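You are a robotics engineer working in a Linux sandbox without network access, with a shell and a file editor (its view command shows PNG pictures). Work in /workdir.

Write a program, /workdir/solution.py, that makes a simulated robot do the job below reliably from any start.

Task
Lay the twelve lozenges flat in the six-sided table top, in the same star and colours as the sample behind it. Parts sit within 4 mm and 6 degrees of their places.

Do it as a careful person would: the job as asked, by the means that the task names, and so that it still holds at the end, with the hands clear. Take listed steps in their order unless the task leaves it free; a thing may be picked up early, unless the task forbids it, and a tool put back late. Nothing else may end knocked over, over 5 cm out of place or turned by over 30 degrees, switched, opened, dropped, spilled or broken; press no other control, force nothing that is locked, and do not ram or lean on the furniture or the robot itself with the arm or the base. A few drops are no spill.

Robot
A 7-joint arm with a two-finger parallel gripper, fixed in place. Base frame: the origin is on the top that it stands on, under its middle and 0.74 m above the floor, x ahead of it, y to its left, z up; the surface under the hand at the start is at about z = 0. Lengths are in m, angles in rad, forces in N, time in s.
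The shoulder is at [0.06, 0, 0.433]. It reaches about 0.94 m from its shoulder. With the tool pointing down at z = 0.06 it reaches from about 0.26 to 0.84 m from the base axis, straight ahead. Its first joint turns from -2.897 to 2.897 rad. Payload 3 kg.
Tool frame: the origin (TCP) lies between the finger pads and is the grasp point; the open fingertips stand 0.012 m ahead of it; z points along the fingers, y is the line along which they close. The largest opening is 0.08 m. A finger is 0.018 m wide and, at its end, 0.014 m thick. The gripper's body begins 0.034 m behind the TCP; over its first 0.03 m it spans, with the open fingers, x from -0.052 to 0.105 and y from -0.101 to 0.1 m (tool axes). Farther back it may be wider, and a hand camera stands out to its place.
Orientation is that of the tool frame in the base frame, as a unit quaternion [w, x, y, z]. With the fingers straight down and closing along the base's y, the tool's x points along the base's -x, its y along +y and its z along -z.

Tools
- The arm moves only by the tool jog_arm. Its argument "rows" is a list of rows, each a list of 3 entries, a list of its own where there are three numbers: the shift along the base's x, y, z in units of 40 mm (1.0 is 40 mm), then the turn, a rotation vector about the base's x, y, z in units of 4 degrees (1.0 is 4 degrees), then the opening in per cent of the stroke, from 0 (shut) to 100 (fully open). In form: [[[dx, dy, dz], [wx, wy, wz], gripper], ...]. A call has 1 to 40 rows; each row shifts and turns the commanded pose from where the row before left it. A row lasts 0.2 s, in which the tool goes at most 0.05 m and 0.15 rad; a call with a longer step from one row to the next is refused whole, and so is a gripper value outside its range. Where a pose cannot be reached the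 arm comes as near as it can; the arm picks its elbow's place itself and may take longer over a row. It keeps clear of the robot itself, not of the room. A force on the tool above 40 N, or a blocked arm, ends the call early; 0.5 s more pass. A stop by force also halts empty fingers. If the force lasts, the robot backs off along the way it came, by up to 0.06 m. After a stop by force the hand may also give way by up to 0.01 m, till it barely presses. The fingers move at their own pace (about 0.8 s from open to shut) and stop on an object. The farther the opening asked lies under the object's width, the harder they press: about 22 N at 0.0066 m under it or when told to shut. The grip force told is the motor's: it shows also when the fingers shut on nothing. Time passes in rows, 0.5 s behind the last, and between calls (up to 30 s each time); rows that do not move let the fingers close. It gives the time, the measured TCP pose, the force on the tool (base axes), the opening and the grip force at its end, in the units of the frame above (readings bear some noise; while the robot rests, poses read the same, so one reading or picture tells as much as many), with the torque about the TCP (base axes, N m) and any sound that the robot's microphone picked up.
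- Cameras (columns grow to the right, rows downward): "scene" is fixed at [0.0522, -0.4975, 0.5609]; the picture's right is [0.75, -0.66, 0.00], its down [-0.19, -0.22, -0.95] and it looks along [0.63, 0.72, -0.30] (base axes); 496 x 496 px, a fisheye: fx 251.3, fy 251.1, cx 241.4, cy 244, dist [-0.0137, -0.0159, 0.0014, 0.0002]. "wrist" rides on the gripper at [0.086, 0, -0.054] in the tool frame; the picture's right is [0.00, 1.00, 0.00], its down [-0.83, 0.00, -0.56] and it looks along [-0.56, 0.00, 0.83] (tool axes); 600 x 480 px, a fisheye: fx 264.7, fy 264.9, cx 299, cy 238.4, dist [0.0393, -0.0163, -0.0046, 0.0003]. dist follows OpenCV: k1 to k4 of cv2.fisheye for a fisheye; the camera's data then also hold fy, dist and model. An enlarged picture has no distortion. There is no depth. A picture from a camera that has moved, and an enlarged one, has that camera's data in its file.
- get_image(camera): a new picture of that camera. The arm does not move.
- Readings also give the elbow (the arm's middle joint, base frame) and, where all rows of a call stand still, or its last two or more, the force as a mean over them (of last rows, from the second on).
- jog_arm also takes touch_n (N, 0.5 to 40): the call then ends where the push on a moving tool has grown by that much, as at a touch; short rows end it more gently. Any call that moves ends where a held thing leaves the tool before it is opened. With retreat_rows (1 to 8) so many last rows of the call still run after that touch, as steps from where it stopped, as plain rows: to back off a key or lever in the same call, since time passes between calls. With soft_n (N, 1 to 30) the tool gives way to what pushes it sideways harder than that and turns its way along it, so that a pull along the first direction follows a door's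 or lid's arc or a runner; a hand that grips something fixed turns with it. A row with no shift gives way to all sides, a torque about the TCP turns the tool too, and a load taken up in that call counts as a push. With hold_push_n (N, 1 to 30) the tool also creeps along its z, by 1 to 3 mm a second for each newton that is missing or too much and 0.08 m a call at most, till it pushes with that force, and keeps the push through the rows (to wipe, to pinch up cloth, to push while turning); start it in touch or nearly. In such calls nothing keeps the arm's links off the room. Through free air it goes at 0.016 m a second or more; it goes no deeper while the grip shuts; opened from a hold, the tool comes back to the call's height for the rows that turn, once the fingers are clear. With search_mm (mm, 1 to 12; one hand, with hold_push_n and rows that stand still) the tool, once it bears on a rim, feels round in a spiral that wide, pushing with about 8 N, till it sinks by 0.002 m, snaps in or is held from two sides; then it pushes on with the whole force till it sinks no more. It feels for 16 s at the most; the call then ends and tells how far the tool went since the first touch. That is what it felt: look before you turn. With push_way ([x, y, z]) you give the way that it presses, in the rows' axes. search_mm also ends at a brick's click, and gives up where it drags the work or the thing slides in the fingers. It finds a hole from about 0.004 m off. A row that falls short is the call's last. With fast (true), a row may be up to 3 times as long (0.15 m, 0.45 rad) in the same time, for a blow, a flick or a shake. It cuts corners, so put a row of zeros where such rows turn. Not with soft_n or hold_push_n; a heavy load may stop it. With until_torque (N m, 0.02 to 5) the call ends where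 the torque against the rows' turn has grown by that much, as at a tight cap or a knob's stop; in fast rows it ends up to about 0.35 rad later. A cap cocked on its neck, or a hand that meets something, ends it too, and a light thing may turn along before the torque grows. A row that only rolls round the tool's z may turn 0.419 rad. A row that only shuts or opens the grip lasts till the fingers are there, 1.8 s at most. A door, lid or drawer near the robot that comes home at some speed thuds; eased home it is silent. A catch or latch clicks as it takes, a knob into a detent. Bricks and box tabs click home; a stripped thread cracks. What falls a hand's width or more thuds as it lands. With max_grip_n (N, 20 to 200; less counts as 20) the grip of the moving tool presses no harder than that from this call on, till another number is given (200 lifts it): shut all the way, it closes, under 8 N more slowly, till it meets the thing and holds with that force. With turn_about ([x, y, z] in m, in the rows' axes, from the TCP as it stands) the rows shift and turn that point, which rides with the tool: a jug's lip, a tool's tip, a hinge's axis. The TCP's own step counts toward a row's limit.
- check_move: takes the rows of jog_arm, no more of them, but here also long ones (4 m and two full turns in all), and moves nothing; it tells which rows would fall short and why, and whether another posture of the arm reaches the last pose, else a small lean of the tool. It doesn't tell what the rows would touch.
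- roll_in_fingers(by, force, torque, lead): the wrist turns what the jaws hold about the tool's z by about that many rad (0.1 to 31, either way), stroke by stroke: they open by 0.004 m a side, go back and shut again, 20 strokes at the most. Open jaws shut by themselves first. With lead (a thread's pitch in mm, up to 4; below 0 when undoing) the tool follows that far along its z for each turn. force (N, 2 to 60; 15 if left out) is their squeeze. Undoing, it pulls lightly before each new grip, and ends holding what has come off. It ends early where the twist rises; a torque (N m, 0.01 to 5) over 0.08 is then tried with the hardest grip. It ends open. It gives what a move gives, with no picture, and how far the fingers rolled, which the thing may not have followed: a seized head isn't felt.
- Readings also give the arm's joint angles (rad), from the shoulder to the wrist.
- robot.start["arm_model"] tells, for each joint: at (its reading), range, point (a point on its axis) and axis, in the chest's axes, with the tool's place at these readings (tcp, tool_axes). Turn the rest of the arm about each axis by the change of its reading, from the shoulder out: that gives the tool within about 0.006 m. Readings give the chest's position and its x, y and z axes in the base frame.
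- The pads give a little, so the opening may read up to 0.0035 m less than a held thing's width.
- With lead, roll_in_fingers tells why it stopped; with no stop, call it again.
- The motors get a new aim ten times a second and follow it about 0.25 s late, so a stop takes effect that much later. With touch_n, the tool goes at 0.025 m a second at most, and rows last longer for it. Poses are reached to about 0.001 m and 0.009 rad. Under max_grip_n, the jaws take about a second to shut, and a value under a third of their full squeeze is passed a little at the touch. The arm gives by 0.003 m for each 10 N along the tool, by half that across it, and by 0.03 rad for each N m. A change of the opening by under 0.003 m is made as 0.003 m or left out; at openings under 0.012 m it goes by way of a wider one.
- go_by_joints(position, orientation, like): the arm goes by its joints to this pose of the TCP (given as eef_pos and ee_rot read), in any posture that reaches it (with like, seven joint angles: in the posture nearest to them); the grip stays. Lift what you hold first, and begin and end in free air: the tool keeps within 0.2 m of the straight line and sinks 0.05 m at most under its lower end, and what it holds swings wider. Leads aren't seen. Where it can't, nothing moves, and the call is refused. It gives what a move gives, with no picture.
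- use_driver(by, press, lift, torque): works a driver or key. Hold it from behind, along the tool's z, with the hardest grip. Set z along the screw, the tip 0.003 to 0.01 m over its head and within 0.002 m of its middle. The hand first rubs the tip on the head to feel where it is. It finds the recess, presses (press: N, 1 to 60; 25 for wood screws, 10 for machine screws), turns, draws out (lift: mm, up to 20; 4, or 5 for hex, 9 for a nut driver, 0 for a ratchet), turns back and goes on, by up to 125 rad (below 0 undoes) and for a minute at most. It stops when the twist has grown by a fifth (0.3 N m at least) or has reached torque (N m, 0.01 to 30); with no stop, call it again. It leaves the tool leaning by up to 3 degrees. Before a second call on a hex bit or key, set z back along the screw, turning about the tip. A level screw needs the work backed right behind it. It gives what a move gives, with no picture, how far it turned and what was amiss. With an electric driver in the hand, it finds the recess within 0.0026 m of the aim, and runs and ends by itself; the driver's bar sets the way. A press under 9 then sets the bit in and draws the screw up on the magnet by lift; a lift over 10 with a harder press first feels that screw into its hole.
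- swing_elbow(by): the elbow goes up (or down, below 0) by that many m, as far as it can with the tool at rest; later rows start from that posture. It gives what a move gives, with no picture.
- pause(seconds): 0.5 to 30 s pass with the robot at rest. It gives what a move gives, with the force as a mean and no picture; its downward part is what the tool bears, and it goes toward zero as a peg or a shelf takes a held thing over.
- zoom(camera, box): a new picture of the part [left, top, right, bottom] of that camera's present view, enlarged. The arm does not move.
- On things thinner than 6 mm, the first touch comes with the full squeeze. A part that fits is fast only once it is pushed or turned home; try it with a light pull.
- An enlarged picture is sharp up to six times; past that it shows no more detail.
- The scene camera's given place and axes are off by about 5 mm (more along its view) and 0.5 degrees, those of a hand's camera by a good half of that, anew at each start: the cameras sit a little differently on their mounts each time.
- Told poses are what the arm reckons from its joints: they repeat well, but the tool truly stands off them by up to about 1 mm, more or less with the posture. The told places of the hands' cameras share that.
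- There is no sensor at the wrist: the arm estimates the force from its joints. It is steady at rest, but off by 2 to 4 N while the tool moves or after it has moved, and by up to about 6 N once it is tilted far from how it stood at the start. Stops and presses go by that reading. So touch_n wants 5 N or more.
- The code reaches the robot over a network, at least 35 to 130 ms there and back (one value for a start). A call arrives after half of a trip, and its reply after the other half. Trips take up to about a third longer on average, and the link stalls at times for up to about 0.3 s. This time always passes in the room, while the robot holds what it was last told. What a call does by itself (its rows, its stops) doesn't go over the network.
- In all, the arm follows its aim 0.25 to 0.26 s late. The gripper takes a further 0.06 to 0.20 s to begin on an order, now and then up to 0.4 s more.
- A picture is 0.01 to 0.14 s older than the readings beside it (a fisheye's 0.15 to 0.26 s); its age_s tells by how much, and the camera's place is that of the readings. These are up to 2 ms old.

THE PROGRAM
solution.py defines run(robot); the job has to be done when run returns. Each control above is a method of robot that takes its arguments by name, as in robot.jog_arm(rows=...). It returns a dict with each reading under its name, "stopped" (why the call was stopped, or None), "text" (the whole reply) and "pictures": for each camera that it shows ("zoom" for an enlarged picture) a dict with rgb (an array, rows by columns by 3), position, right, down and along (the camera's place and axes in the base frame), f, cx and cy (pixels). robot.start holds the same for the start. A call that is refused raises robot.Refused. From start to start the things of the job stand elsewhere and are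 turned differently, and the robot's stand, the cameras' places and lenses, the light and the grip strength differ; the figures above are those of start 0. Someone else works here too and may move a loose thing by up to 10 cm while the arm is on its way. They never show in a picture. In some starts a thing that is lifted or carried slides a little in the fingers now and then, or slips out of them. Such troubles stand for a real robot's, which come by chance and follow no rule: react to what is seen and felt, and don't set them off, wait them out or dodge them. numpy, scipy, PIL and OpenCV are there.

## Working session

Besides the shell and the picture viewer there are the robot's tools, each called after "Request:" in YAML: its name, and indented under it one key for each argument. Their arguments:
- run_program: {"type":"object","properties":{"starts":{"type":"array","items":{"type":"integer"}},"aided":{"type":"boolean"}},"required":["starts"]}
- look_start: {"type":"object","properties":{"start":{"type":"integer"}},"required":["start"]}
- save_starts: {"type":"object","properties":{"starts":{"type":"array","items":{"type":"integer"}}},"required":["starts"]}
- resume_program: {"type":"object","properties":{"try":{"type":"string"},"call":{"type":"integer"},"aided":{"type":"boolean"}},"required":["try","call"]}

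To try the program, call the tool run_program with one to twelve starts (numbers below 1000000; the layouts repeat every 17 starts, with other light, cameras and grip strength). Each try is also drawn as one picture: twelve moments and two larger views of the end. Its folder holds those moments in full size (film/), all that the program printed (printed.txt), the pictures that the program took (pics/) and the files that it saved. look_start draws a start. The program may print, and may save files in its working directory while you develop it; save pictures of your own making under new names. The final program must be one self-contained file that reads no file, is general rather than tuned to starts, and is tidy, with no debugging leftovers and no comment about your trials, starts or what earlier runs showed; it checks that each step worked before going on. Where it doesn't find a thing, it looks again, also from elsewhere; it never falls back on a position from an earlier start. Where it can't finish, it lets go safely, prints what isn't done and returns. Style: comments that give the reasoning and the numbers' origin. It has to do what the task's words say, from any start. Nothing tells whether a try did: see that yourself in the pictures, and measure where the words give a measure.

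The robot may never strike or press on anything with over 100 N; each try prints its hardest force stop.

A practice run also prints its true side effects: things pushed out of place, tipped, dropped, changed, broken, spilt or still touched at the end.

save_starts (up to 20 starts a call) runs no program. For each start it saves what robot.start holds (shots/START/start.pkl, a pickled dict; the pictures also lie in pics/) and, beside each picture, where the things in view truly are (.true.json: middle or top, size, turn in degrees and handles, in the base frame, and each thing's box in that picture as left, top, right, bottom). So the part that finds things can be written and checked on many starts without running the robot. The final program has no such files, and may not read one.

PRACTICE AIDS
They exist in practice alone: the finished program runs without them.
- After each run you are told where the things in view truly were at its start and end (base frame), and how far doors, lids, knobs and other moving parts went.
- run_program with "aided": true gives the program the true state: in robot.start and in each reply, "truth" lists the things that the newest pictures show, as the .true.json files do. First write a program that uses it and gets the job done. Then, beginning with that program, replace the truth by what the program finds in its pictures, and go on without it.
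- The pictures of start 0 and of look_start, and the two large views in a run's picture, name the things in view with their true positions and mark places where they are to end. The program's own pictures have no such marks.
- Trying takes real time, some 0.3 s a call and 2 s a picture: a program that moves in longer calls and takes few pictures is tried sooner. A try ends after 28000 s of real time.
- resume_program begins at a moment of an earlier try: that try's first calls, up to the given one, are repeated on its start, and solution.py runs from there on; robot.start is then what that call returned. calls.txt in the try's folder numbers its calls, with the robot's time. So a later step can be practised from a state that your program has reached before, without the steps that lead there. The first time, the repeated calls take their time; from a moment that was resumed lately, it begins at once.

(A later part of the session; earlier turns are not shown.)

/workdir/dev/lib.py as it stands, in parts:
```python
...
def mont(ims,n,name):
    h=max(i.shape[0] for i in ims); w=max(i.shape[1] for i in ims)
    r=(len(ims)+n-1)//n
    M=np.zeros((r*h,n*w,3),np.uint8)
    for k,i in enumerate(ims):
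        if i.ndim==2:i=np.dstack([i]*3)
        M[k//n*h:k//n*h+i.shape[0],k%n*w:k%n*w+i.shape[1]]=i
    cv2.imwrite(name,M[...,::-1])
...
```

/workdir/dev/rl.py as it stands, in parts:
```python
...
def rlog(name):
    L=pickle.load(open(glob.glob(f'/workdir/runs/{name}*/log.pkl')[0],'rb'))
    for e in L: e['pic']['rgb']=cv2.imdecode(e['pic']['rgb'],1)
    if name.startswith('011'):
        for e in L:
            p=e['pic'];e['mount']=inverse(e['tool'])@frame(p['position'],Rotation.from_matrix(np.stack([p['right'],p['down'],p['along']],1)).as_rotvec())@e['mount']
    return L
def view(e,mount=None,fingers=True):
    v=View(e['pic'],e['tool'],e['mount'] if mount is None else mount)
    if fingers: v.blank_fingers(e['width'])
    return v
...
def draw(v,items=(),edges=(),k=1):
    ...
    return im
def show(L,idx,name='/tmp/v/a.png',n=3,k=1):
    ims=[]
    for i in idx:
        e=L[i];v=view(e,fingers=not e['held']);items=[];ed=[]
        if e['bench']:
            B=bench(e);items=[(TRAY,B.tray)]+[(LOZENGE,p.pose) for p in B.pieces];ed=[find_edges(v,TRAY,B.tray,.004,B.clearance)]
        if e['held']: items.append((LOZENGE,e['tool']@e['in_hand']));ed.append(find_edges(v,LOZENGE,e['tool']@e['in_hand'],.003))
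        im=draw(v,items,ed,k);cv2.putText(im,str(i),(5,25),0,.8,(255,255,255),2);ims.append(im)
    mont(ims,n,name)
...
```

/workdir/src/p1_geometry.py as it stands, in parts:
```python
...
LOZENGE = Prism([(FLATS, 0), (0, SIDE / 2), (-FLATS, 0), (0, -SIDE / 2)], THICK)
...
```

Request:
run_program:
  starts: [14,0,6,2]
  aided: true

```text
start 14: the program ran to its end; ended at 576 s after 472 calls; force stops 0; side effects: none; picture: runs/014_start14/film.png
truly, at the start (base frame, m): maple lozenge middle [0.038, 0.306, 0.009], turned -23.0 degrees; maple lozenge middle [0.46, 0.036, 0.009], turned 21.0 degrees; maple lozenge middle [0.083, 0.578, 0.009], turned -53.0 degrees; maple lozenge middle [0.436, -0.188, 0.009], turned -74.0 degrees; maple lozenge middle [0.188, 0.469, 0.009], turned -49.0 degrees; maple lozenge middle [0.58, -0.09, 0.009], turned 37.0 degrees; walnut lozenge middle [0.106, 0.389, 0.009], turned 20.0 degrees; cherry lozenge middle [0.58, 0.199, 0.009], turned -59.0 degrees; walnut lozenge middle [0.365, -0.069, 0.009], turned -40.0 degrees; cherry lozenge middle [0.01, 0.484, 0.009], turned 30.0 degrees; walnut lozenge middle [0.677, 0.023, 0.009], turned -36.0 degrees; sample middle [0.446, 0.45, 0.144], turned -51.0 degrees; table top middle [0.286, 0.216, 0.01], turned -45.0 degrees
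truly, at the end (base frame, m): maple lozenge middle [0.376, 0.24, 0.017], turned -75.0 degrees; maple lozenge middle [0.262, 0.125, 0.017], turned -15.0 degrees; maple lozenge middle [0.22, 0.281, 0.017], turned -135.0 degrees; maple lozenge middle [0.195, 0.191, 0.017], turned 105.0 degrees; maple lozenge middle [0.31, 0.306, 0.017], turned -15.0 degrees; maple lozenge middle [0.352, 0.149, 0.017], turned 45.0 degrees; walnut lozenge middle [0.338, 0.202, 0.017], turned 165.0 degrees; cherry lozenge middle [0.3, 0.163, 0.017], turned -75.0 degrees; walnut lozenge middle [0.247, 0.177, 0.017], turned 46.0 degrees; cherry lozenge middle [0.323, 0.254, 0.017], turned 45.0 degrees; walnut lozenge middle [0.271, 0.266, 0.017], turned 105.0 degrees; cherry lozenge middle [0.233, 0.229, 0.017], turned -15.0 degrees; sample middle [0.446, 0.45, 0.144], turned -51.0 degrees; table top middle [0.286, 0.215, 0.01], turned -45.0 degrees
-0.12, 0.53, 0.09] [0.3, 0.13, 0.43, 2.74, -0.12, 0.52, 0.08]
    recheck #88 [0.3, 0.5, 0.0] yaw 0.1 sup [[1.0, 1.0]] T-est [1.0, -0.5, 0.4] yaw -0.3 tilt 0  j [0.67, 0.43, 2.4]
    held #89 w 52.2 change [-0.4, 0.2, 0.3] [-0.0, -0.0, 0.1] sup [[1.0, 1.0], [0.6, 0.85]] tilt 0.3 T-est [1.4, 0.7, -0.0] yaw -0.2 tilt 0 
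  lay cell 11 off 0.0 room 1.2 call 406
     swing [0.96, 0.67, 0.44, 2.4, -1.14, 0.3, -0.53] [1.34, 0.59, 0.13, 2.46, -0.65, 0.12, -0.86]
    held #90 w 52.2 change [0.2, -0.1, -0.0] [0.0, -0.2, -0.1] sup [[0.8, 0.95], [0.6, 0.9]] tilt 0.4 T-est [-0.1, 0.9, 0.4] yaw -0.5 tilt 0 anchor [-0.6, 0.3, -0.4, -1.5, -1.8, 0.2]
    held #91 w 52.2 change [0.2, -0.0, -0.1] [-0.0, -0.0, -0.0] sup [[1.0, 1.0], [0.4, 0.85]] tilt 0.5 T-est [0.1, 0.1, 0.5] yaw -0.0 tilt 0 anchor [-0.6, -0.0, -0.4, -0.3, -2.4, 0.7]
      release miss [-0.1, 0.2, -0.8, 3.6, -1.6, -2.4] z 38.8
    recheck #92 [-0.5, 0.5, 0.1] yaw -0.0 sup [[1.0, 1.0]] T-est [1.2, 0.4, 0.4] yaw -0.1 tilt 0 anchor [-0.8, 0.2, -0.4, -0.1, -3.2, 0.7] j [0.52, 0.18, 2.73]
take wood 2 r 0.487 az 96 roll -36 lean -0 tips [0.0, 0.0, -10.0] call 420 t=487 checks 128
    recheck #93 [1.2, -0.0, 0.1] yaw -0.8 sup [[1.0, 1.0]] T-est [-0.3, -0.3, 0.4] yaw 1.0 tilt 0  j [0.62, -0.05, 2.34]
    held #94 w 52.2 change [0.4, 0.3, -1.1] [-0.1, 0.0, -0.3] sup [[1.0, 1.0], [0.8, 0.9]] tilt 0.2 T-est [0.2, 0.5, -0.9] yaw 0.5 tilt 0 
  lay cell 6 off 0.0 room 0.8 call 428
    held #95 w 52.2 change [-0.0, -0.0, -0.2] [0.1, 0.3, -0.3] sup [[1.0, 1.0], [1.0, 1.0]] tilt 0.3 T-est [0.9, 0.3, -0.7] yaw -0.1 tilt 0 anchor [-0.4, -0.8, -0.6, 1.7, -3.7, -2.1]
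    held #96 w 52.2 change [0.3, -0.0, -0.2] [0.1, 0.1, -0.0] sup [[1.0, 1.0], [0.8, 0.95]] tilt 0.3 T-est [0.8, 0.8, 0.1] yaw -0.1 tilt 0 anchor [-0.0, -0.6, -0.4, 1.9, -2.1, -1.5]
      release miss [0.4, -0.4, -0.2, 0.3, 4.8, -0.2] z 39.1
    recheck #97 [-0.3, 0.7, 0.0] yaw -0.4 sup [[0.8, 0.95]] T-est [0.2, -0.1, 0.5] yaw 0.2 tilt 0 anchor [-0.1, -0.3, -0.5, 0.2, -3.4, 0.4] j [0.52, -0.03, 2.7]
survey 0 pics 98-108 call 468 t=554 pieces 12 [6, 3, 3] kinds 000000212121 open 0 minsup 0.98 tray [285.0, 214.9] 45.22 mount [-1.9, 0.4, -1.9, -3.4, -2.0, 0.1] real 47
   cells 0:0.4/-0.1 1:0.8/-0.1 2:0.4/-0.2 3:0.3/-0.1 4:0.4/-0.1 5:0.8/0.1 6:1.2/-0.3 7:1.4/0.0 8:1.3/-0.5 9:1.8/0.1 10:0.9/-0.4 11:0.5/-0.5
     swing [0.4, 0.14, 0.34, 2.71, -0.09, 0.55, 0.07] [0.4, 0.14, 0.34, 2.71, -0.09, 0.55, 0.07]
All twelve lozenges lie in their places.
end t=576 calls 472 pics 109

start 0: the program ran to its end; ended at 618 s after 496 calls; force stops 0; side effects: none; picture: runs/014_start0/film.png
truly, at the start (base frame, m): maple lozenge middle [0.389, 0.224, 0.009], turned -82.0 degrees; maple lozenge middle [0.248, -0.247, 0.009], turned -69.0 degrees; maple lozenge middle [0.806, 0.12, 0.009], turned -172.0 degrees; maple lozenge middle [0.034, -0.282, 0.009], turned -166.0 degrees; maple lozenge middle [0.678, 0.04, 0.009], turned -147.0 degrees; maple lozenge middle [0.143, -0.352, 0.009], turned 64.0 degrees; walnut lozenge middle [0.525, 0.148, 0.009], turned -47.0 degrees; cherry lozenge middle [0.467, -0.346, 0.009], turned -155.0 degrees; walnut lozenge middle [0.178, -0.157, 0.009], turned -141.0 degrees; cherry lozenge middle [0.706, 0.215, 0.009], turned -44.0 degrees; walnut lozenge middle [0.248, -0.445, 0.009], turned -143.0 degrees; cherry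 lozenge middle [0.544, 0.297, 0.009], turned -178.0 degrees; table top middle [0.428, -0.074, 0.01], turned -135.0 degrees; sample middle [0.703, -0.224, 0.144], turned -122.0 degrees
truly, at the end (base frame, m): maple lozenge middle [0.403, 0.016, 0.017], turned -165.0 degrees; maple lozenge middle [0.361, -0.141, 0.017], turned -45.0 degrees; maple lozenge middle [0.518, -0.099, 0.017], turned -105.0 degrees; maple lozenge middle [0.493, -0.008, 0.017], turned -45.0 degrees; maple lozenge middle [0.337, -0.05, 0.017], turned -105.0 degrees; maple lozenge middle [0.451, -0.165, 0.017], turned -166.0 degrees; walnut lozenge middle [0.389, -0.037, 0.017], turned -45.0 degrees; cherry lozenge middle [0.375, -0.089, 0.017], turned -165.0 degrees; walnut lozenge middle [0.479, -0.061, 0.017], turned -165.0 degrees; cherry lozenge middle [0.466, -0.113, 0.017], turned -45.0 degrees; walnut lozenge middle [0.413, -0.126, 0.017], turned -105.0 degrees; cherry lozenge middle [0.442, -0.022, 0.017], turned -105.0 degrees; table top middle [0.427, -0.074, 0.01], turned -135.0 degrees; sample middle [0.703, -0.224, 0.144], turned -122.0 degrees
stop: row 12: the force on the tool changed by as much  [0.472, 0.2629, 0.0183] [-0.1, -0.5, 1.1] 0.0525 [0.04, 0.91, 0.46, 2.03, -0.65, 0.69, 0.46]
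      release miss [0.5, 0.1, 2.2, -4.5, -2.3, -2.0] z 18.3
    recheck #109 [0.8, 0.2, 0.1] yaw 0.6 sup [[1.0, 1.0]] T-est [-1.6, -0.8, 0.4] yaw -0.6 tilt 0  j [0.78, 0.53, 2.1]
take wood 1 r 0.485 az 33 roll 58 lean -0 tips [0.0, 0.0, -10.0] call 430 t=529 checks 91
     swing [-0.01, 0.78, 0.53, 2.1, -0.59, 0.74, 0.42] [0.2, 0.71, 0.32, 2.12, -0.35, 0.68, 0.27]
    recheck #110 [-1.2, 1.1, 0.1] yaw -1.4 sup [[1.0, 1.0]] T-est [-0.3, -1.9, 0.3] yaw 0.9 tilt 0  j [0.68, 0.34, 2.29]
    held #111 w 52.5 change [0.9, -0.1, -2.1] [0.1, -0.0, -0.2] sup [[1.0, 1.0], [1.0, 1.0]] tilt 0.2 T-est [-0.0, -0.6, -1.2] yaw 0.9 tilt 0 
  lay cell 7 off 0.0 room 0.5 call 439
     swing [0.12, 0.68, 0.33, 2.29, -0.81, 0.29, -0.39] [0.22, 0.65, 0.24, 2.31, -0.66, 0.24, -0.49]
    held #112 w 52.5 change [0.5, -0.1, -0.5] [-0.1, 0.6, -0.4] sup [[1.0, 1.0], [0.0, 0.75]] tilt 0.3 T-est [-0.6, 0.1, -0.6] yaw 0.6 tilt 0 anchor [0.2, 0.1, -2.0, -1.7, -1.2, -0.6]
    held #113 w 52.5 change [0.5, 0.1, -0.4] [0.1, 0.4, -0.1] sup [[1.0, 1.0], [1.0, 1.0]] tilt 0.2 T-est [0.2, 0.3, -0.9] yaw -0.1 tilt 1 anchor [0.2, 0.2, -2.6, -0.7, -2.1, 0.0]
      release miss [-0.4, -0.2, -0.3, 3.8, -3.9, 2.4] z 41.3
    recheck #114 [2.0, 1.2, 0.1] yaw -1.3 sup [[0.4, 0.85]] T-est [-2.7, -1.5, 0.4] yaw 1.4 tilt 0 anchor [0.3, 0.3, -2.0, -1.6, -3.2, -0.1] j [0.57, 0.09, 2.52]
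slide by 2.3 tilt 0 call 451
    recheck #115 [0.1, -0.7, 0.1] yaw 1.7 sup [[0.8, 0.95]] T-est [-2.8, -0.8, 0.4] yaw -0.4 tilt 0 anchor [0.0, 0.2, -2.5, -1.6, -0.9, -1.2] j [0.56, 0.04, 2.53]
     [call 459] stop: row 8: the force on the tool changed by as much a [0.482, -0.0599, 0.0373] [0.4, -0.6, 0.8] 0.0 [-0.2, 0.67, -0.0, 2.47, -0.33, 0.0, -0.14]
    recheck #116 [1.6, 0.9, 0.1] yaw -0.6 sup [[1.0, 1.0]] T-est [-2.2, -1.3, 0.4] yaw 0.7 tilt 0 anchor [0.0, 0.2, -2.0, 0.4, -0.6, -0.7] j [0.58, 0.02, 2.53]
survey 0 pics 117-127 call 492 t=605 pieces 12 [6, 3, 3] kinds 000000212121 open 0 minsup 0.88 tray [427.0, -74.7] -44.97 mount [-0.1, 3.6, 2.2, 7.1, 0.2, -3.5] real 38
   cells 0:0.5/0.0 1:0.3/-0.0 2:0.3/-0.1 3:0.1/-0.0 4:0.4/-0.3 5:0.8/-0.5 6:0.7/0.1 7:1.6/0.3 8:2.0/-0.2 9:1.6/-0.4 10:2.0/0.1 11:1.1/-0.2
     swing [-0.61, 0.14, 0.38, 2.71, -0.12, 0.54, 0.09] [-0.61, 0.14, 0.38, 2.71, -0.12, 0.54, 0.09]
All twelve lozenges lie in their places.
end t=618 calls 496 pics 128

start 6: the program ran to its end; ended at 780 s after 598 calls; force stops 0; side effects: none; picture: runs/014_start6/film.png
truly, at the start (base frame, m): maple lozenge middle [0.209, 0.293, 0.009], turned -49.0 degrees; maple lozenge middle [0.35, -0.2, 0.009], turned -25.0 degrees; maple lozenge middle [0.591, 0.406, 0.009], turned -85.0 degrees; maple lozenge middle [0.146, -0.319, 0.009], turned -81.0 degrees; maple lozenge middle [0.463, 0.295, 0.009], turned -109.0 degrees; maple lozenge middle [0.273, -0.34, 0.009], turned -6.0 degrees; walnut lozenge middle [0.35, 0.3, 0.009], turned -25.0 degrees; cherry lozenge middle [0.469, -0.238, 0.009], turned -67.0 degrees; walnut lozenge middle [0.143, -0.172, 0.009], turned -67.0 degrees; cherry lozenge middle [0.397, 0.442,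 0.009], turned -44.0 degrees; walnut lozenge middle [0.573, -0.341, 0.009], turned -91.0 degrees; cherry lozenge middle [0.155, 0.448, 0.009], turned 95.0 degrees; sample middle [0.631, 0.058, 0.144], turned -94.0 degrees; table top middle [0.355, 0.05, 0.01], turned -90.0 degrees
truly, at the end (base frame, m): maple lozenge middle [0.435, 0.097, 0.017], turned -60.0 degrees; maple lozenge middle [0.354, 0.143, 0.017], turned 0.0 degrees; maple lozenge middle [0.435, 0.003, 0.017], turned -120.0 degrees; maple lozenge middle [0.274, 0.004, 0.017], turned -61.0 degrees; maple lozenge middle [0.273, 0.097, 0.017], turned -120.0 degrees; maple lozenge middle [0.354, -0.044, 0.017], turned 0.0 degrees; walnut lozenge middle [0.38, 0.004, 0.017], turned -60.0 degrees; cherry lozenge middle [0.408, 0.049, 0.017], turned 0.0 degrees; walnut lozenge middle [0.382, 0.096, 0.017], turned -120.0 degrees; cherry lozenge middle [0.328, 0.097, 0.017], turned -60.0 degrees; walnut lozenge middle [0.3, 0.05, 0.017], turned -1.0 degrees; cherry lozenge middle [0.327, 0.003, 0.017], turned 60.0 degrees; sample middle [0.631, 0.058, 0.144], turned -94.0 degrees; table top middle [0.354, 0.05, 0.01], turned -90.0 degrees
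1, -0.1, 0.7]
      release miss [-0.4, -0.1, -0.3, -3.6, 3.6, 2.3] z 38.5
    recheck #135 [-0.3, -0.4, 0.1] yaw -0.3 sup [[1.0, 1.0]] T-est [-1.1, 1.4, 0.4] yaw 0.4 tilt 0 anchor [-0.1, 0.4, 0.7, -1.7, -1.0, 0.5] j [0.52, 0.0, 2.75]
take wood 1 r 0.194 az -65 roll 148 lean 15 tips [0.0, 0.0, -10.2] call 527 t=678 checks 125
    recheck #136 [1.0, 0.1, -0.0] yaw -0.1 sup [[1.0, 1.0]] T-est [-0.4, 0.3, 0.6] yaw 0.1 tilt 0  j [0.51, 0.25, 2.9]
    held #137 w 52.4 change [-0.9, -0.7, 1.0] [-0.1, 0.3, 0.1] sup [[1.0, 1.0], [0.8, 0.95]] tilt 0.4 T-est [-0.5, -0.1, 0.5] yaw 0.3 tilt 0 
  lay cell 4 off 248.8 room 8.5 call 535
    held #138 w 52.4 change [-0.2, -0.1, 0.1] [-0.1, 0.0, 0.0] sup [[1.0, 1.0], [1.0, 1.0]] tilt 0.1 T-est [-0.5, 2.2, 0.4] yaw 0.0 tilt 0 
      release miss [0.2, -0.3, 0.6, 2.3, 1.0, -0.1] z 19.5
    recheck #139 [-1.2, 0.7, -0.1] yaw 0.2 sup [[1.0, 1.0]] T-est [0.9, 1.3, 0.6] yaw -0.2 tilt 0  j [0.69, -0.12, 2.49]
take wood 1 r 0.482 az -34 roll 4 lean 0 tips [0.0, 0.0, -10.0] call 545 t=702 checks 129
    recheck #140 [-0.0, -0.2, 0.0] yaw 0.0 sup [[1.0, 1.0]] T-est [0.9, 1.6, 0.6] yaw -0.2 tilt 0  j [0.62, 0.1, 2.35]
    held #141 w 52.4 change [-1.1, -0.8, -0.0] [-0.2, 0.4, 0.1] sup [[1.0, 1.0], [1.0, 1.0]] tilt 0.4 T-est [-0.6, 1.6, 0.4] yaw -0.1 tilt 0 
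  lay cell 7 off 0.0 room 0.5 call 553
    held #142 w 52.4 change [0.2, -0.1, 0.0] [-0.2, -0.1, 0.1] sup [[1.0, 1.0], [0.0, 0.65]] tilt 0.2 T-est [-0.5, 0.6, -0.3] yaw 0.3 tilt 0 anchor [-0.6, -0.0, 0.7, -1.9, -1.1, -0.6]
    held #143 w 52.4 change [0.3, 0.0, -0.0] [0.1, -0.2, 0.0] sup [[1.0, 1.0], [1.0, 1.0]] tilt 0.3 T-est [-0.8, 0.9, 0.0] yaw 0.4 tilt 0 anchor [-0.8, 0.0, 0.7, -2.8, -1.7, -1.3]
      release miss [0.1, -0.6, 0.2, 0.9, -3.9, 3.5] z 38.4
    recheck #144 [0.8, -0.6, 0.0] yaw 0.2 sup [[1.0, 1.0]] T-est [-0.2, 0.7, 0.5] yaw -0.0 tilt 0 anchor [-0.0, 0.2, 0.7, -1.7, -2.8, -1.2] j [0.52, -0.16, 2.76]
     swing [-0.17, 0.26, 0.4, 2.69, -0.26, 0.47, 0.19] [-0.17, 0.26, 0.4, 2.69, -0.26, 0.47, 0.19]
survey 0 pics 145-155 call 594 t=766 pieces 12 [6, 3, 3] kinds 000000212121 open 0 minsup 0.93 tray [354.4, 49.1] -0.12 mount [1.4, 0.8, -1.0, -3.6, -6.0, 11.8] real 37
   cells 0:0.4/0.0 1:0.6/-0.0 2:0.4/-0.0 3:1.1/-0.4 4:0.5/-0.2 5:0.9/0.2 6:0.7/0.4 7:1.1/0.6 8:1.5/0.0 9:0.8/-0.4 10:0.5/-0.8 11:1.1/-0.1
     swing [-0.63, 0.19, 0.73, 2.7, -0.26, 0.56, 0.19] [-0.63, 0.19, 0.73, 2.7, -0.26, 0.56, 0.19]
All twelve lozenges lie in their places.
end t=780 calls 598 pics 156

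start 2: the program ran to its end; ended at 419 s after 367 calls; force stops 0; side effects: none; picture: runs/014_start2/film.png
truly, at the start (base frame, m): maple lozenge middle [0.143, 0.381, 0.009], turned -74.0 degrees; maple lozenge middle [0.35, 0.0, 0.009], turned -25.0 degrees; maple lozenge middle [0.519, 0.663, 0.009], turned -119.0 degrees; maple lozenge middle [0.218, -0.172, 0.009], turned -105.0 degrees; maple lozenge middle [0.457, 0.512, 0.009], turned -105.0 degrees; maple lozenge middle [0.346, -0.108, 0.009], turned -1.0 degrees; walnut lozenge middle [0.316, 0.508, 0.009], turned -25.0 degrees; cherry lozenge middle [0.455, -0.012, 0.009], turned -93.0 degrees; walnut lozenge middle [0.204, -0.001, 0.009], turned -115.0 degrees; cherry lozenge middle [0.387, 0.672, 0.009], turned 4.0 degrees; walnut lozenge middle [0.557, -0.032, 0.009], turned -99.0 degrees; cherry lozenge middle [0.129, 0.55, 0.009], turned -135.0 degrees; table top middle [0.355, 0.25, 0.01], turned -90.0 degrees; sample middle [0.633, 0.342, 0.144], turned -96.0 degrees
truly, at the end (base frame, m): maple lozenge middle [0.273, 0.203, 0.017], turned -60.0 degrees; maple lozenge middle [0.355, 0.157, 0.017], turned 0.0 degrees; maple lozenge middle [0.435, 0.297, 0.017], turned -60.0 degrees; maple lozenge middle [0.354, 0.343, 0.017], turned 0.0 degrees; maple lozenge middle [0.273, 0.296, 0.017], turned -120.0 degrees; maple lozenge middle [0.436, 0.203, 0.017], turned 60.0 degrees; walnut lozenge middle [0.301, 0.25, 0.017], turned 1.0 degrees; cherry lozenge middle [0.328, 0.296, 0.017], turned -60.0 degrees; walnut lozenge middle [0.381, 0.296, 0.017], turned -120.0 degrees; cherry lozenge middle [0.408, 0.249, 0.017], turned 0.0 degrees; walnut lozenge middle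 [0.382, 0.203, 0.017], turned -60.0 degrees; cherry lozenge middle [0.327, 0.203, 0.017], turned -120.0 degrees; table top middle [0.354, 0.25, 0.01], turned -90.0 degrees; sample middle [0.633, 0.342, 0.144], turned -96.0 degrees
 0 anchor [1.1, 0.3, 0.2, -1.7, 1.6, 0.1]
      release miss [-0.1, 0.6, 0.2, 4.4, -0.3, 7.6] z 38.8
    recheck #69 [1.0, 0.6, 0.1] yaw -0.1 sup [[0.8, 0.95]] T-est [-2.3, -0.5, 0.4] yaw 0.2 tilt 0 anchor [1.3, 0.0, -0.2, -2.2, 1.7, -0.4] j [0.57, 0.02, 2.52]
take wood 1 r 0.150 az 1 roll 33 lean 30 tips [0.0, 0.0, -7.7] call 296 t=321 checks 70
    recheck #70 [0.7, 0.6, 0.0] yaw 0.1 sup [[1.0, 1.0]] T-est [-1.1, 0.1, 0.5] yaw 0.6 tilt 0  j [0.45, -0.04, 2.85]
    held #71 w 52.4 change [0.9, -0.2, -0.2] [0.0, -0.1, 0.2] sup [[1.0, 1.0], [1.0, 1.0]] tilt 0.2 T-est [0.3, -0.3, 0.0] yaw -0.1 tilt 0 
  lay cell 2 off 217.9 room 8.5 call 304
    held #72 w 52.4 change [-0.1, -0.1, 0.1] [0.0, -0.2, 0.0] sup [[1.0, 1.0], [1.0, 1.0]] tilt 0.2 T-est [-0.0, 0.1, -0.0] yaw 0.3 tilt 0 
      release miss [-0.0, 0.4, 0.1, -1.6, 0.1, 2.6] z 18.6
    recheck #73 [0.0, 0.8, 0.0] yaw -0.1 sup [[1.0, 1.0]] T-est [-0.8, -0.5, 0.5] yaw 0.1 tilt 0  j [0.84, 0.31, 1.86]
take wood 1 r 0.474 az 81 roll 9 lean -0 tips [0.0, 0.0, -10.0] call 314 t=344 checks 74
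     swing [1.13, 0.84, 0.31, 1.86, -0.35, 1.14, 0.1] [1.27, 0.81, 0.17, 1.87, -0.23, 1.12, 0.02]
    recheck #74 [-0.1, -0.8, -0.0] yaw 0.3 sup [[1.0, 1.0]] T-est [-0.7, 0.3, 0.5] yaw -0.2 tilt 0  j [0.62, 0.1, 2.37]
    held #75 w 52.2 change [-1.0, -0.2, -0.4] [-0.1, 0.5, 0.4] sup [[1.0, 1.0], [1.0, 1.0]] tilt 0.6 T-est [-0.0, -0.5, 0.4] yaw 0.6 tilt 0 
  lay cell 7 off 0.0 room 0.3 call 323
    held #76 w 52.2 change [-0.1, 0.0, 0.1] [-0.1, 0.1, 0.1] sup [[1.0, 1.0], [1.0, 1.0]] tilt 0.2 T-est [-1.8, -0.8, -0.4] yaw 0.2 tilt 1 anchor [1.3, 0.8, -0.0, -3.6, 1.6, 0.0]
    held #77 w 52.2 change [0.2, -0.0, -0.2] [-0.1, 0.1, 0.1] sup [[1.0, 1.0], [1.0, 1.0]] tilt 0.3 T-est [-1.6, -1.0, -0.5] yaw 0.2 tilt 1 anchor [1.4, 0.6, -0.0, -3.4, 1.5, 1.1]
      release miss [0.1, 0.2, 0.1, -4.9, -3.1, 0.1] z 39.1
    recheck #78 [1.3, 0.9, 0.0] yaw 0.2 sup [[0.6, 0.85]] T-est [-2.6, -1.7, 0.5] yaw -0.1 tilt 0 anchor [1.4, 0.8, -0.0, -2.7, 1.1, 0.9] j [0.57, 0.0, 2.51]
survey 0 pics 79-89 call 363 t=406 pieces 12 [6, 3, 3] kinds 000000212121 open 0 minsup 0.92 tray [354.4, 249.9] 0.09 mount [0.4, -2.8, -1.9, -2.9, -2.3, -7.0] real 41
   cells 0:0.5/0.0 1:0.3/-0.1 2:0.5/0.1 3:0.2/-0.2 4:0.5/-0.1 5:0.2/0.2 6:1.0/-0.0 7:0.6/-0.6 8:0.7/0.6 9:0.7/1.2 10:1.1/-0.6 11:1.2/0.1
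     swing [0.24, 0.15, 0.44, 2.71, -0.14, 0.54, 0.1] [0.24, 0.15, 0.43, 2.71, -0.14, 0.54, 0.1]
All twelve lozenges lie in their places.
end t=419 calls 367 pics 90
```

```bash
cd /workdir && ls runs/014_start0 runs/014_start0/film | head -40; for s in 14 0 6 2; do echo == $s; grep -E "Looking|survey|slide|odd|FAILED|left the|cells|UNTWIST|OUT OF" runs/014_start$s/printed.txt | cut -c1-170; done
```

```text
runs/014_start0:
calls.txt
film
film.png
log.pkl
pics
printed.txt
solution.py

runs/014_start0/film:
00_0s.png
01_33s.png
02_61s.png
03_83s.png
04_117s.png
05_157s.png
06_210s.png
07_260s.png
08_323s.png
09_408s.png
10_514s.png
11_618s.png
== 14
survey 0 pics 0-10 call 28 t=43 pieces 12 [6, 3, 3] kinds 000000212121 open 12 minsup 0.98 tray [285.9, 215.6] 44.98 mount [-2.2, -0.2, -3.9, -5.5, -0.8, 0.7] real 57
slide by 45.0 tilt 0 call 68
Looking again: a lozenge is not where it was expected.
survey 0 pics 65-75 call 357 t=390 pieces 12 [6, 3, 3] kinds 000000212121 open 2 minsup 0.92 tray [285.5, 215.4] 45.24 mount [-2.2, 0.2, -5.4, -3.9, 0.0, -0.3] real 41
   cells 0:0.7/-0.1 1:0.8/-0.0 2:0.3/-0.2 3:0.3/-0.2 4:0.5/-0.2 5:1.0/0.3 7:1.6/0.3 8:1.3/-0.5 9:1.8/0.1 10:0.9/-0.5
Looking again: a lozenge is not where it was expected.
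survey 1 pics 77-87 call 394 t=448 pieces 12 [6, 3, 3] kinds 000000212121 open 2 minsup 0.93 tray [285.0, 215.0] 45.17 mount [-2.1, 0.3, -3.4, -4.5, -0.8, 0.9] real 38
   cells 0:0.7/-0.1 1:0.8/-0.0 2:0.3/-0.1 3:0.3/-0.2 4:0.4/-0.1 5:1.0/0.3 7:1.5/0.3 8:1.3/-0.6 9:1.8/0.1 10:0.8/-0.6
survey 0 pics 98-108 call 468 t=554 pieces 12 [6, 3, 3] kinds 000000212121 open 0 minsup 0.98 tray [285.0, 214.9] 45.22 mount [-1.9, 0.4, -1.9, -3.4, -2.0, 0.1] real 47
   cells 0:0.4/-0.1 1:0.8/-0.1 2:0.4/-0.2 3:0.3/-0.1 4:0.4/-0.1 5:0.8/0.1 6:1.2/-0.3 7:1.4/0.0 8:1.3/-0.5 9:1.8/0.1 10:0.9/-0.4 11:0.5/-0.5
== 0
survey 0 pics 0-10 call 28 t=38 pieces 12 [6, 3, 3] kinds 000000212121 open 12 minsup 0.85 tray [427.7, -74.6] -45.27 mount [0.4, 3.3, 0.4, 4.5, -0.4, -0.5] real 55
     [call 60] stop: row 3: the held thing left the tool; the commande [0.1424, -0.3516, 0.0694] [1.2, -0.4, -0.4] 0.0 [-1.35, 0.52, 0.02, 2.72, 0.09, -0.1, 0.1]
    held #16 FAILED w 0.0 sup [[1.0, 1.0]]
Looking again: the fingers do not hold a lozenge.
survey 0 pics 17-27 call 90 t=123 pieces 12 [6, 3, 3] kinds 000000212121 open 11 minsup 1.00 tray [426.7, -74.5] -44.99 mount [0.3, 3.9, 2.2, 7.6, -0.5, -1.5] real 39
   cells 3:0.8/0.3
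Looking again: the lozenge sits too deep in the fingers.
survey 0 pics 73-83 call 323 t=392 pieces 12 [6, 3, 3] kinds 000000121212 open 3 minsup 0.88 tray [427.0, -74.9] -45.16 mount [0.6, 3.0, 1.7, 5.1, -1.6, -1.8] real 41
   cells 0:0.6/-0.0 1:0.7/-0.0 2:0.2/-0.1 3:0.1/-0.1 4:0.3/-0.3 5:0.8/-0.6 9:0.3/-0.2 10:2.0/0.2 11:1.0/-0.5
     [call 332] stop: row 3: the held thing left the tool; the commande [0.4689, 0.2604, 0.0701] [0.0, -2.0, -0.4] 0.0258 [0.23, 0.65, 0.23, 2.31, -0.64, 0.24, 0.53]
    held #84 FAILED w 0.0258 sup [[1.0, 1.0]]
Looking again: the fingers do not hold a lozenge.
survey 1 pics 85-95 call 363 t=452 pieces 12 [6, 3, 3] kinds 000000212121 open 3 minsup 0.88 tray [427.3, -74.6] -45.09 mount [-0.1, 3.4, -0.5, 5.6, 0.7, -1.3] real 35
   cells 0:0.6/-0.0 1:0.7/0.1 2:0.3/-0.2 3:0.1/-0.1 4:0.5/-0.4 5:0.7/-0.4 9:0.6/0.8 10:2.0/0.2 11:1.3/-0.5
slide by 2.3 tilt 0 call 451
survey 0 pics 117-127 call 492 t=605 pieces 12 [6, 3, 3] kinds 000000212121 open 0 minsup 0.88 tray [427.0, -74.7] -44.97 mount [-0.1, 3.6, 2.2, 7.1, 0.2, -3.5] real 38
   cells 0:0.5/0.0 1:0.3/-0.0 2:0.3/-0.1 3:0.1/-0.0 4:0.4/-0.3 5:0.8/-0.5 6:0.7/0.1 7:1.6/0.3 8:2.0/-0.2 9:1.6/-0.4 10:2.0/0.1 11:1.1/-0.2
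== 6
survey 0 pics 0-10 call 28 t=41 pieces 12 [6, 3, 3] kinds 000000212121 open 12 minsup 0.95 tray [355.0, 49.5] -0.02 mount [1.0, 0.5, -0.2, -4.5, -3.8, 9.9] real 57
Looking again: a lozenge is not where it was expected.
survey 0 pics 22-32 call 110 t=145 pieces 12 [6, 3, 3] kinds 000000212121 open 10 minsup 0.93 tray [354.4, 49.1] -0.23 mount [1.9, 1.0, -0.7, -2.9, -6.7, 12.3] real 40
   cells 2:1.0/1.1 3:1.2/-0.5
Looking again: a lozenge is not where it was expected.
survey 0 pics 58-68 call 250 t=316 pieces 12 [6, 3, 3] kinds 000000212121 open 6 minsup 0.93 tray [354.0, 49.6] -0.10 mount [1.1, -0.1, -0.2, -6.2, -4.1, 10.3] real 42
   odd piece wood 1 [306.7, 50.4, 25.1] yaw 178.5 tilt 0.0 sup 1.00 T-est [0.3, 0.6, 0.4] yaw 0.5 tilt 0
   cells 0:0.7/-0.2 1:0.8/0.2 2:0.6/0.2 3:1.2/-0.5 4:0.3/-0.2 5:0.4/0.2 9:6.9/-1.4
slide by 6.9 tilt 0 call 250
slide by 4.1 tilt 0 call 262
slide by 3.5 tilt 0 call 273
     [call 319] stop: row 6: the held thing left the tool; the commande [0.4415, -0.076, 0.0703] [-1.4, 0.1, -0.5] 0.0025 [-0.18, 0.53, 0.0, 2.64, 0.09, -0.03, 0.33]
Looking again: the move was cut short.
survey 0 pics 82-92 call 349 t=440 pieces 12 [6, 3, 3] kinds 000000212121 open 4 minsup 0.96 tray [353.9, 49.3] -0.11 mount [1.3, 1.0, -0.3, -2.5, -5.4, 10.6] real 36
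   cells 0:0.7/-0.2 1:0.7/0.2 2:0.4/0.0 3:1.2/-0.4 4:0.4/-0.2 5:0.5/0.1 9:0.5/-0.6 10:0.3/-1.2
Looking again: a lozenge is not where it was expected.
survey 0 pics 103-113 call 424 t=541 pieces 12 [6, 3, 3] kinds 000000212121 open 2 minsup 0.91 tray [353.9, 49.3] -0.18 mount [1.1, 0.6, -0.4, -4.7, -4.3, 12.7] real 38
   cells 0:0.7/-0.2 1:0.6/-0.2 2:0.5/-0.1 3:1.2/-0.4 4:0.4/-0.1 5:0.5/0.2 8:1.1/-0.1 9:0.7/-0.4 10:0.5/-0.6 11:0.6/-0.6
     [call 440] stop: row 8: the held thing left the tool; the commande [0.4248, 0.0079, 0.0703] [-0.2, 0.8, 0.0] 0.0068 [0.02, 0.52, -0.06, 2.7, -0.28, -0.09, -0.03]
Looking again: the move was cut short.
survey 1 pics 116-126 call 470 t=605 pieces 12 [6, 3, 3] kinds 000000212121 open 2 minsup 0.94 tray [354.2, 49.1] -0.11 mount [1.5, 0.0, -0.6, -5.5, -5.2, 11.7] real 68
   odd piece wood 2 [446.8, -51.5, 38.7] yaw 136.2 tilt 8.9 sup 1.00 T-est [-0.3, 0.3, -1.3] yaw -0.2 tilt 9
   cells 0:0.7/-0.1 1:0.6/-0.2 2:0.4/-0.0 3:1.1/-0.4 4:0.4/-0.2 5:0.9/0.1 8:1.0/-0.1 9:0.7/-0.4 10:0.6/-0.5 11:0.7/-1.0
survey 0 pics 145-155 call 594 t=766 pieces 12 [6, 3, 3] kinds 000000212121 open 0 minsup 0.93 tray [354.4, 49.1] -0.12 mount [1.4, 0.8, -1.0, -3.6, -6.0, 11.8] real 37
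   cells 0:0.4/0.0 1:0.6/-0.0 2:0.4/-0.0 3:1.1/-0.4 4:0.5/-0.2 5:0.9/0.2 6:0.7/0.4 7:1.1/0.6 8:1.5/0.0 9:0.8/-0.4 10:0.5/-0.8 11:1.1/-0.1
== 2
survey 0 pics 0-10 call 28 t=40 pieces 12 [6, 3, 3] kinds 000000212121 open 12 minsup 1.00 tray [355.2, 250.0] -0.10 mount [0.6, -2.7, -2.4, -3.4, -2.5, -4.4] real 57
survey 0 pics 79-89 call 363 t=406 pieces 12 [6, 3, 3] kinds 000000212121 open 0 minsup 0.92 tray [354.4, 249.9] 0.09 mount [0.4, -2.8, -1.9, -2.9, -2.3, -7.0] real 41
   cells 0:0.5/0.0 1:0.3/-0.1 2:0.5/0.1 3:0.2/-0.2 4:0.5/-0.1 5:0.2/0.2 6:1.0/-0.0 7:0.6/-0.6 8:0.7/0.6 9:0.7/1.2 10:1.1/-0.6 11:1.2/0.1
```

```bash
cd /workdir && grep -B3 "not where it was" runs/014_start14/printed.txt runs/014_start6/printed.txt | cut -c14-210; echo; grep -B8 -A6 "too deep" runs/014_start0/printed.txt | cut -c1-220; echo; sed -n '/slide by 6.9/,/take wood/p' runs/014_start6/printed.txt | cut -c1-200; grep -E "take|lay" runs/014_start0/printed.txt | tail -16 | cut -c1-150
```

```text
t14/printed.txt-    held #63 w 52.2 change [-0.1, 0.0, 0.0] [-0.1, 0.0, -0.0] sup [[1.0, 1.0], [1.0, 1.0]] tilt 0.3 T-est [-0.8, -1.4, 0.3] yaw 0.1 tilt 0 anchor [0.2, 0.8, -1.1, 0.3, -4.0, -2.0]
t14/printed.txt-      release miss [0.2, -0.2, 0.5, -6.4, 2.2, -1.0] z 40.3
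t14/printed.txt-    recheck #64 [0.0, 0.0, 0.0] yaw 0.0 sup [[0.0, 0.75]] T-est [-0.9, -1.9, 0.5] yaw 0.0 tilt 0 anchor [0.6, 0.9, -0.8, -0.3, -1.5, -4.0] j [0.52, -0.18, 2.73]
t14/printed.txt:Looking again: a lozenge is not where it was expected.

t14/printed.txt-take wood 1 r 0.392 az 83 roll -33 lean 0 tips [0.0, 0.0, -10.0] call 359 t=390 checks 115
t14/printed.txt-     swing [-0.05, 0.16, 0.75, 2.74, -0.24, 0.55, 0.18] [-0.05, 0.16, 0.75, 2.74, -0.24, 0.55, 0.18]
t14/printed.txt-    recheck #76 [0.0, 0.0, 0.0] yaw 0.0 sup [[0.0, 0.15]] T-est [-51.9, 45.4, 0.5] yaw -1.6 tilt 0  j [0.58, 0.22, 2.52]
t14/printed.txt:Looking again: a lozenge is not where it was expected.

t6/printed.txt-    recheck #20 [1.3, -0.6, 0.1] yaw 1.2 sup [[1.0, 1.0]] T-est [-0.8, 0.1, 0.4] yaw -0.1 tilt 0 anchor [0.3, -0.7, 1.7, -1.3, 0.2, -0.7] j [0.49, 0.08, 3.0]
t6/printed.txt-take wood 0 r 0.352 az -35 roll -20 lean 0 tips [0.0, 0.0, -10.0] call 77 t=100 checks 17
t6/printed.txt-    recheck #21 [0.0, 0.0, 0.0] yaw 0.0 sup [[0.0, 0.0]] T-est [-69.3, 26.5, 0.4] yaw -1.2 tilt 0  j [0.52, 0.09, 2.74]
t6/printed.txt:Looking again: a lozenge is not where it was expected.

t6/printed.txt-    held #56 w 52.1 change [-0.4, -0.1, 0.1] [-0.3, 0.3, 0.2] sup [[0.6, 0.9], [0.4, 0.7]] tilt 0.2 T-est [5.8, 3.5, -2.9] yaw -1.7 tilt 6 anchor [0.4, -0.8, 0.5, -0.5, 2.9, -0.8]
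t6/printed.txt-      release miss [0.0, 0.0, 0.1, 2.9, -1.9, -1.0] z 42.7
t6/printed.txt-    recheck #57 [0.0, 0.0, 0.0] yaw 0.0 sup [[0.0, 0.75]] T-est [6.7, 1.7, 0.5] yaw -0.8 tilt 0 anchor [0.2, -0.6, 0.4, 1.9, 0.7, -0.4] j [0.44, -0.18, 2.91]
t6/printed.txt:Looking again: a lozenge is not where it was expected.

t6/printed.txt-    held #101 w 52.4 change [-0.1, 0.0, 0.1] [0.1, 0.0, -0.1] sup [[1.0, 1.0], [0.6, 0.9]] tilt 0.2 T-est [-0.4, 1.4, 0.3] yaw 0.2 tilt 0 anchor [-0.8, -0.7, 1.0, -0.6, -0.5, -1.3]
t6/printed.txt-      release miss [-0.2, 0.5, -0.5, -5.2, -3.3, -2.3] z 37.3
t6/printed.txt-    recheck #102 [0.0, 0.0, 0.0] yaw 0.0 sup [[0.0, 0.7]] T-est [-0.9, 1.6, 0.5] yaw 0.1 tilt 0 anchor [-0.9, -0.5, 0.9, -0.2, -1.1, 0.3] j [0.51, 0.1, 2.82]
t6/printed.txt:Looking again: a lozenge is not where it was expected.

take wood 2 r 0.568 az 32 roll 0 lean -0 tips [0.0, 0.0, -10.0] call 268 t=314 checks 58
    recheck #68 [-0.1, 0.2, 0.0] yaw 0.0 sup [[1.0, 1.0]] T-est [-0.2, -0.0, 0.4] yaw 0.4 tilt 0  j [0.75, 0.17, 2.05]
    held #69 w 52.5 change [-0.5, 0.2, 0.0] [0.1, 0.3, -0.1] sup [[1.0, 1.0], [1.0, 1.0]] tilt 0.5 T-est [0.0, -0.3, -0.5] yaw 0.2 tilt 0 
  lay cell 8 off 0.0 room 0.8 call 276
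    held #70 w 52.1 change [12.2, 0.5, 2.0] [-4.4, -4.8, -2.4] sup [[0.0, 0.65], [0.8, 0.95]] tilt 6.6 T-est [2.6, -10.8, -3.7] yaw -2.5 tilt 0 anchor [-0.7, -0.6, 0.4, 2.0, -1.5, 1.1]
    held #71 w 52.1 change [-0.3, 0.1, -0.0] [-0.1, -0.6, -0.2] sup [[0.6, 0.9], [0.8, 0.9]] tilt 0.7 T-est [1.8, -10.2, -4.3] yaw -2.3 tilt 6 anchor [-0.4, -0.2, 0.4, 3.3, -1.2, -0.0]
     [call 283] stop: row 3: the force on the tool changed by as much a [0.4441, -0.0336, 0.0456] [0.7, -1.1, 0.9] 0.0521 [-0.14, 0.6, 0.06, 2.56, 0.19, 0.09, 1.09]
    held #72 w 52.1 change [0.4, -0.6, -1.6] [0.1, -1.3, -0.9] sup [[0.6, 0.75], [0.4, 0.75]] tilt 0.9 T-est [2.0, -10.1, -5.6] yaw -3.2 tilt 6 anchor [-0.5, -0.2, 0.1, 3.6, -0.4, 0.3]
Looking again: the lozenge sits too deep in the fingers.
     [call 291] stop: row 29: the force on the tool changed by as much  [0.4693, 0.2608, 0.0232] [0.0, -2.4, -0.7] 0.0521 [0.43, 0.77, 0.07, 2.27, -0.41, 0.11, 0.37]
      release miss [1.4, 0.3, 8.2, 1.2, -0.7, -3.0] z 23.2
     swing [0.18, 0.25, 0.34, 2.7, -0.23, 0.46, 0.16] [0.18, 0.25, 0.34, 2.7, -0.23, 0.46, 0.16]
survey 0 pics 73-83 call 323 t=392 pieces 12 [6, 3, 3] kinds 000000121212 open 3 minsup 0.88 tray [427.0, -74.9] -45.16 mount [0.6, 3.0, 1.7, 5.1, -1.6, -1.8] real 41
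   cells 0:0.6/-0.0 1:0.7/-0.0 2:0.2/-0.1 3:0.1/-0.1 4:0.3/-0.3 5:0.8/-0.6 9:0.3/-0.2 10:2.0/0.2 11:1.0/-0.5
take wood 1 r 0.485 az 33 roll -3 lean -0 tips [0.0, 0.0, -10.0] call 325 t=392 checks 69

slide by 6.9 tilt 0 call 250
    recheck #69 [0.5, 0.0, -0.0] yaw -0.3 sup [[1.0, 1.0]] T-est [-0.2, 0.5, 0.4] yaw 0.9 tilt 0 anchor [-0.7, 0.3, 1.3, -2.4, 0.6, -0.7] j [0.47, 0.0, 2.96]
     [call 258] stop: row 5: the force on the tool changed by as much a [0.3089, 0.0499, 0.0381] [-0.8, 0.3, 0.5] 0.0 [0.16, 0.63, -0.0, 2.89, -0.09, -0.28, 0.27]
    recheck #70 [4.1, 0.1, 0.0] yaw -1.0 sup [[1.0, 1.0]] T-est [0.1, 0.2, 0.5] yaw 0.1 tilt 0 anchor [-0.4, 0.2, 1.1, -1.7, 1.6, -0.4] j [0.49, -0.01, 2.97]
slide by 4.1 tilt 0 call 262
    recheck #71 [-0.1, -0.0, 0.0] yaw -0.0 sup [[0.8, 0.95]] T-est [0.2, 0.2, 0.5] yaw 0.1 tilt 0 anchor [-0.2, 0.4, 1.1, -1.9, 1.4, 0.7] j [0.48, 0.01, 2.96]
     [call 269] stop: row 5: the force on the tool changed by as much a [0.3055, 0.0487, 0.0381] [-1.7, 0.0, 1.5] 0.0 [0.15, 0.63, -0.0, 2.9, -0.08, -0.29, 0.25]
    recheck #72 [3.5, 0.4, -0.0] yaw -0.9 sup [[1.0, 1.0]] T-est [0.7, 0.9, 0.5] yaw -0.0 tilt 0 anchor [-0.5, 0.2, 1.3, -3.0, 2.5, 0.6] j [0.49, -0.0, 2.97]
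slide by 3.5 tilt 0 call 273
    recheck #73 [-0.1, -0.1, 0.0] yaw 0.1 sup [[1.0, 1.0]] T-est [0.8, 1.0, 0.5] yaw -0.1 tilt 0 anchor [-0.4, 0.1, 1.2, -2.0, 2.0, 0.7] j [0.48, 0.01, 2.97]
     [call 280] stop: row 5: the force on the tool changed by as much a [0.3052, 0.0503, 0.038] [-2.2, 1.5, -0.2] 0.0 [0.16, 0.63, 0.0, 2.9, -0.06, -0.29, 0.24]
    recheck #74 [0.6, -0.5, 0.0] yaw -0.1 sup [[1.0, 1.0]] T-est [-0.4, 0.8, 0.5] yaw -0.8 tilt 0 anchor [-0.4, 0.1, 1.4, -3.4, 2.0, -0.3] j [0.5, 0.0, 2.97]
take wood 2 r 0.457 az 78 roll -13 lean -0 tips [0.0, 0.0, -10.0] call 287 t=362 checks 62
  lay cell 10 off 0.0 room 2.8 call 211
take wood 1 r 0.487 az 18 roll -35 lean 0 tips [0.0, 0.0, -10.0] call 225 t=272 checks 49
  lay cell 9 off 0.0 room 1.5 call 233
take wood 1 r 0.482 az -67 roll -46 lean -0 tips [0.0, 0.0, -10.0] call 246 t=292 checks 53
  lay cell 11 off 0.0 room 0.8 call 254
take wood 2 r 0.568 az 32 roll 0 lean -0 tips [0.0, 0.0, -10.0] call 268 t=314 checks 58
  lay cell 8 off 0.0 room 0.8 call 276
take wood 1 r 0.485 az 33 roll -3 lean -0 tips [0.0, 0.0, -10.0] call 325 t=392 checks 69
take wood 2 r 0.485 az 33 roll -55 lean -0 tips [0.0, 0.0, -10.0] call 366 t=452 checks 78
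  lay cell 8 off 0.0 room 1.0 call 375
take wood 2 r 0.684 az 18 roll -32 lean -0 tips [0.0, 0.0, -10.0] call 388 t=483 checks 82
  lay cell 6 off 0.0 room 1.3 call 396
take wood 1 r 0.197 az -52 roll 61 lean 9 tips [0.0, 0.0, -10.2] call 412 t=507 checks 88
  lay cell 2 off 252.7 room 8.5 call 420
take wood 1 r 0.485 az 33 roll 58 lean -0 tips [0.0, 0.0, -10.0] call 430 t=529 checks 91
  lay cell 7 off 0.0 room 0.5 call 439
```

```bash
cd /workdir/dev && grep -B4 "held #56" ../runs/014_start6/printed.txt | cut -c1-220; cat > t_c.py <<'EOF'
from rl import *
ims=[]
for name,I in (('014_start0',(69,70,71)),('014_start6',(54,55,56))):
    L=rlog(name)
    for i in I:
        e=L[i];v=view(e,fingers=False)
        im=draw(v,[(LOZENGE,e['tool']@e['in_hand'])],k=2)[200:820,280:920];cv2.putText(im,str(i),(5,25),0,.8,(255,255,255),2);ims.append(im)
mont(ims,3,'/tmp/v/a.png')
EOF
python t_c.py
```

```text
    recheck #53 [0.7, 0.7, 0.0] yaw -0.0 sup [[1.0, 1.0]] T-est [0.5, 0.2, 0.5] yaw 0.4 tilt 0  j [0.87, -0.18, 1.77]
    held #54 w 52.4 change [0.3, -0.1, 0.6] [0.2, 0.4, -0.2] sup [[1.0, 1.0], [1.0, 1.0]] tilt 0.6 T-est [-0.1, 0.5, -0.3] yaw 0.2 tilt 1 
  lay cell 9 off 0.0 room 1.6 call 209
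    held #55 w 52.1 change [8.5, 0.6, 3.8] [-2.7, -7.9, -1.6] sup [[0.4, 0.55], [0.6, 0.85]] tilt 8.6 T-est [5.9, 3.0, -2.0] yaw -1.6 tilt 3 anchor [0.6, -0.5, 0.8, -0.9, 2.1, -2.0]
    held #56 w 52.1 change [-0.4, -0.1, 0.1] [-0.3, 0.3, 0.2] sup [[0.6, 0.9], [0.4, 0.7]] tilt 0.2 T-est [5.8, 3.5, -2.9] yaw -1.7 tilt 6 anchor [0.4, -0.8, 0.5, -0.5, 2.9, -0.8]
```

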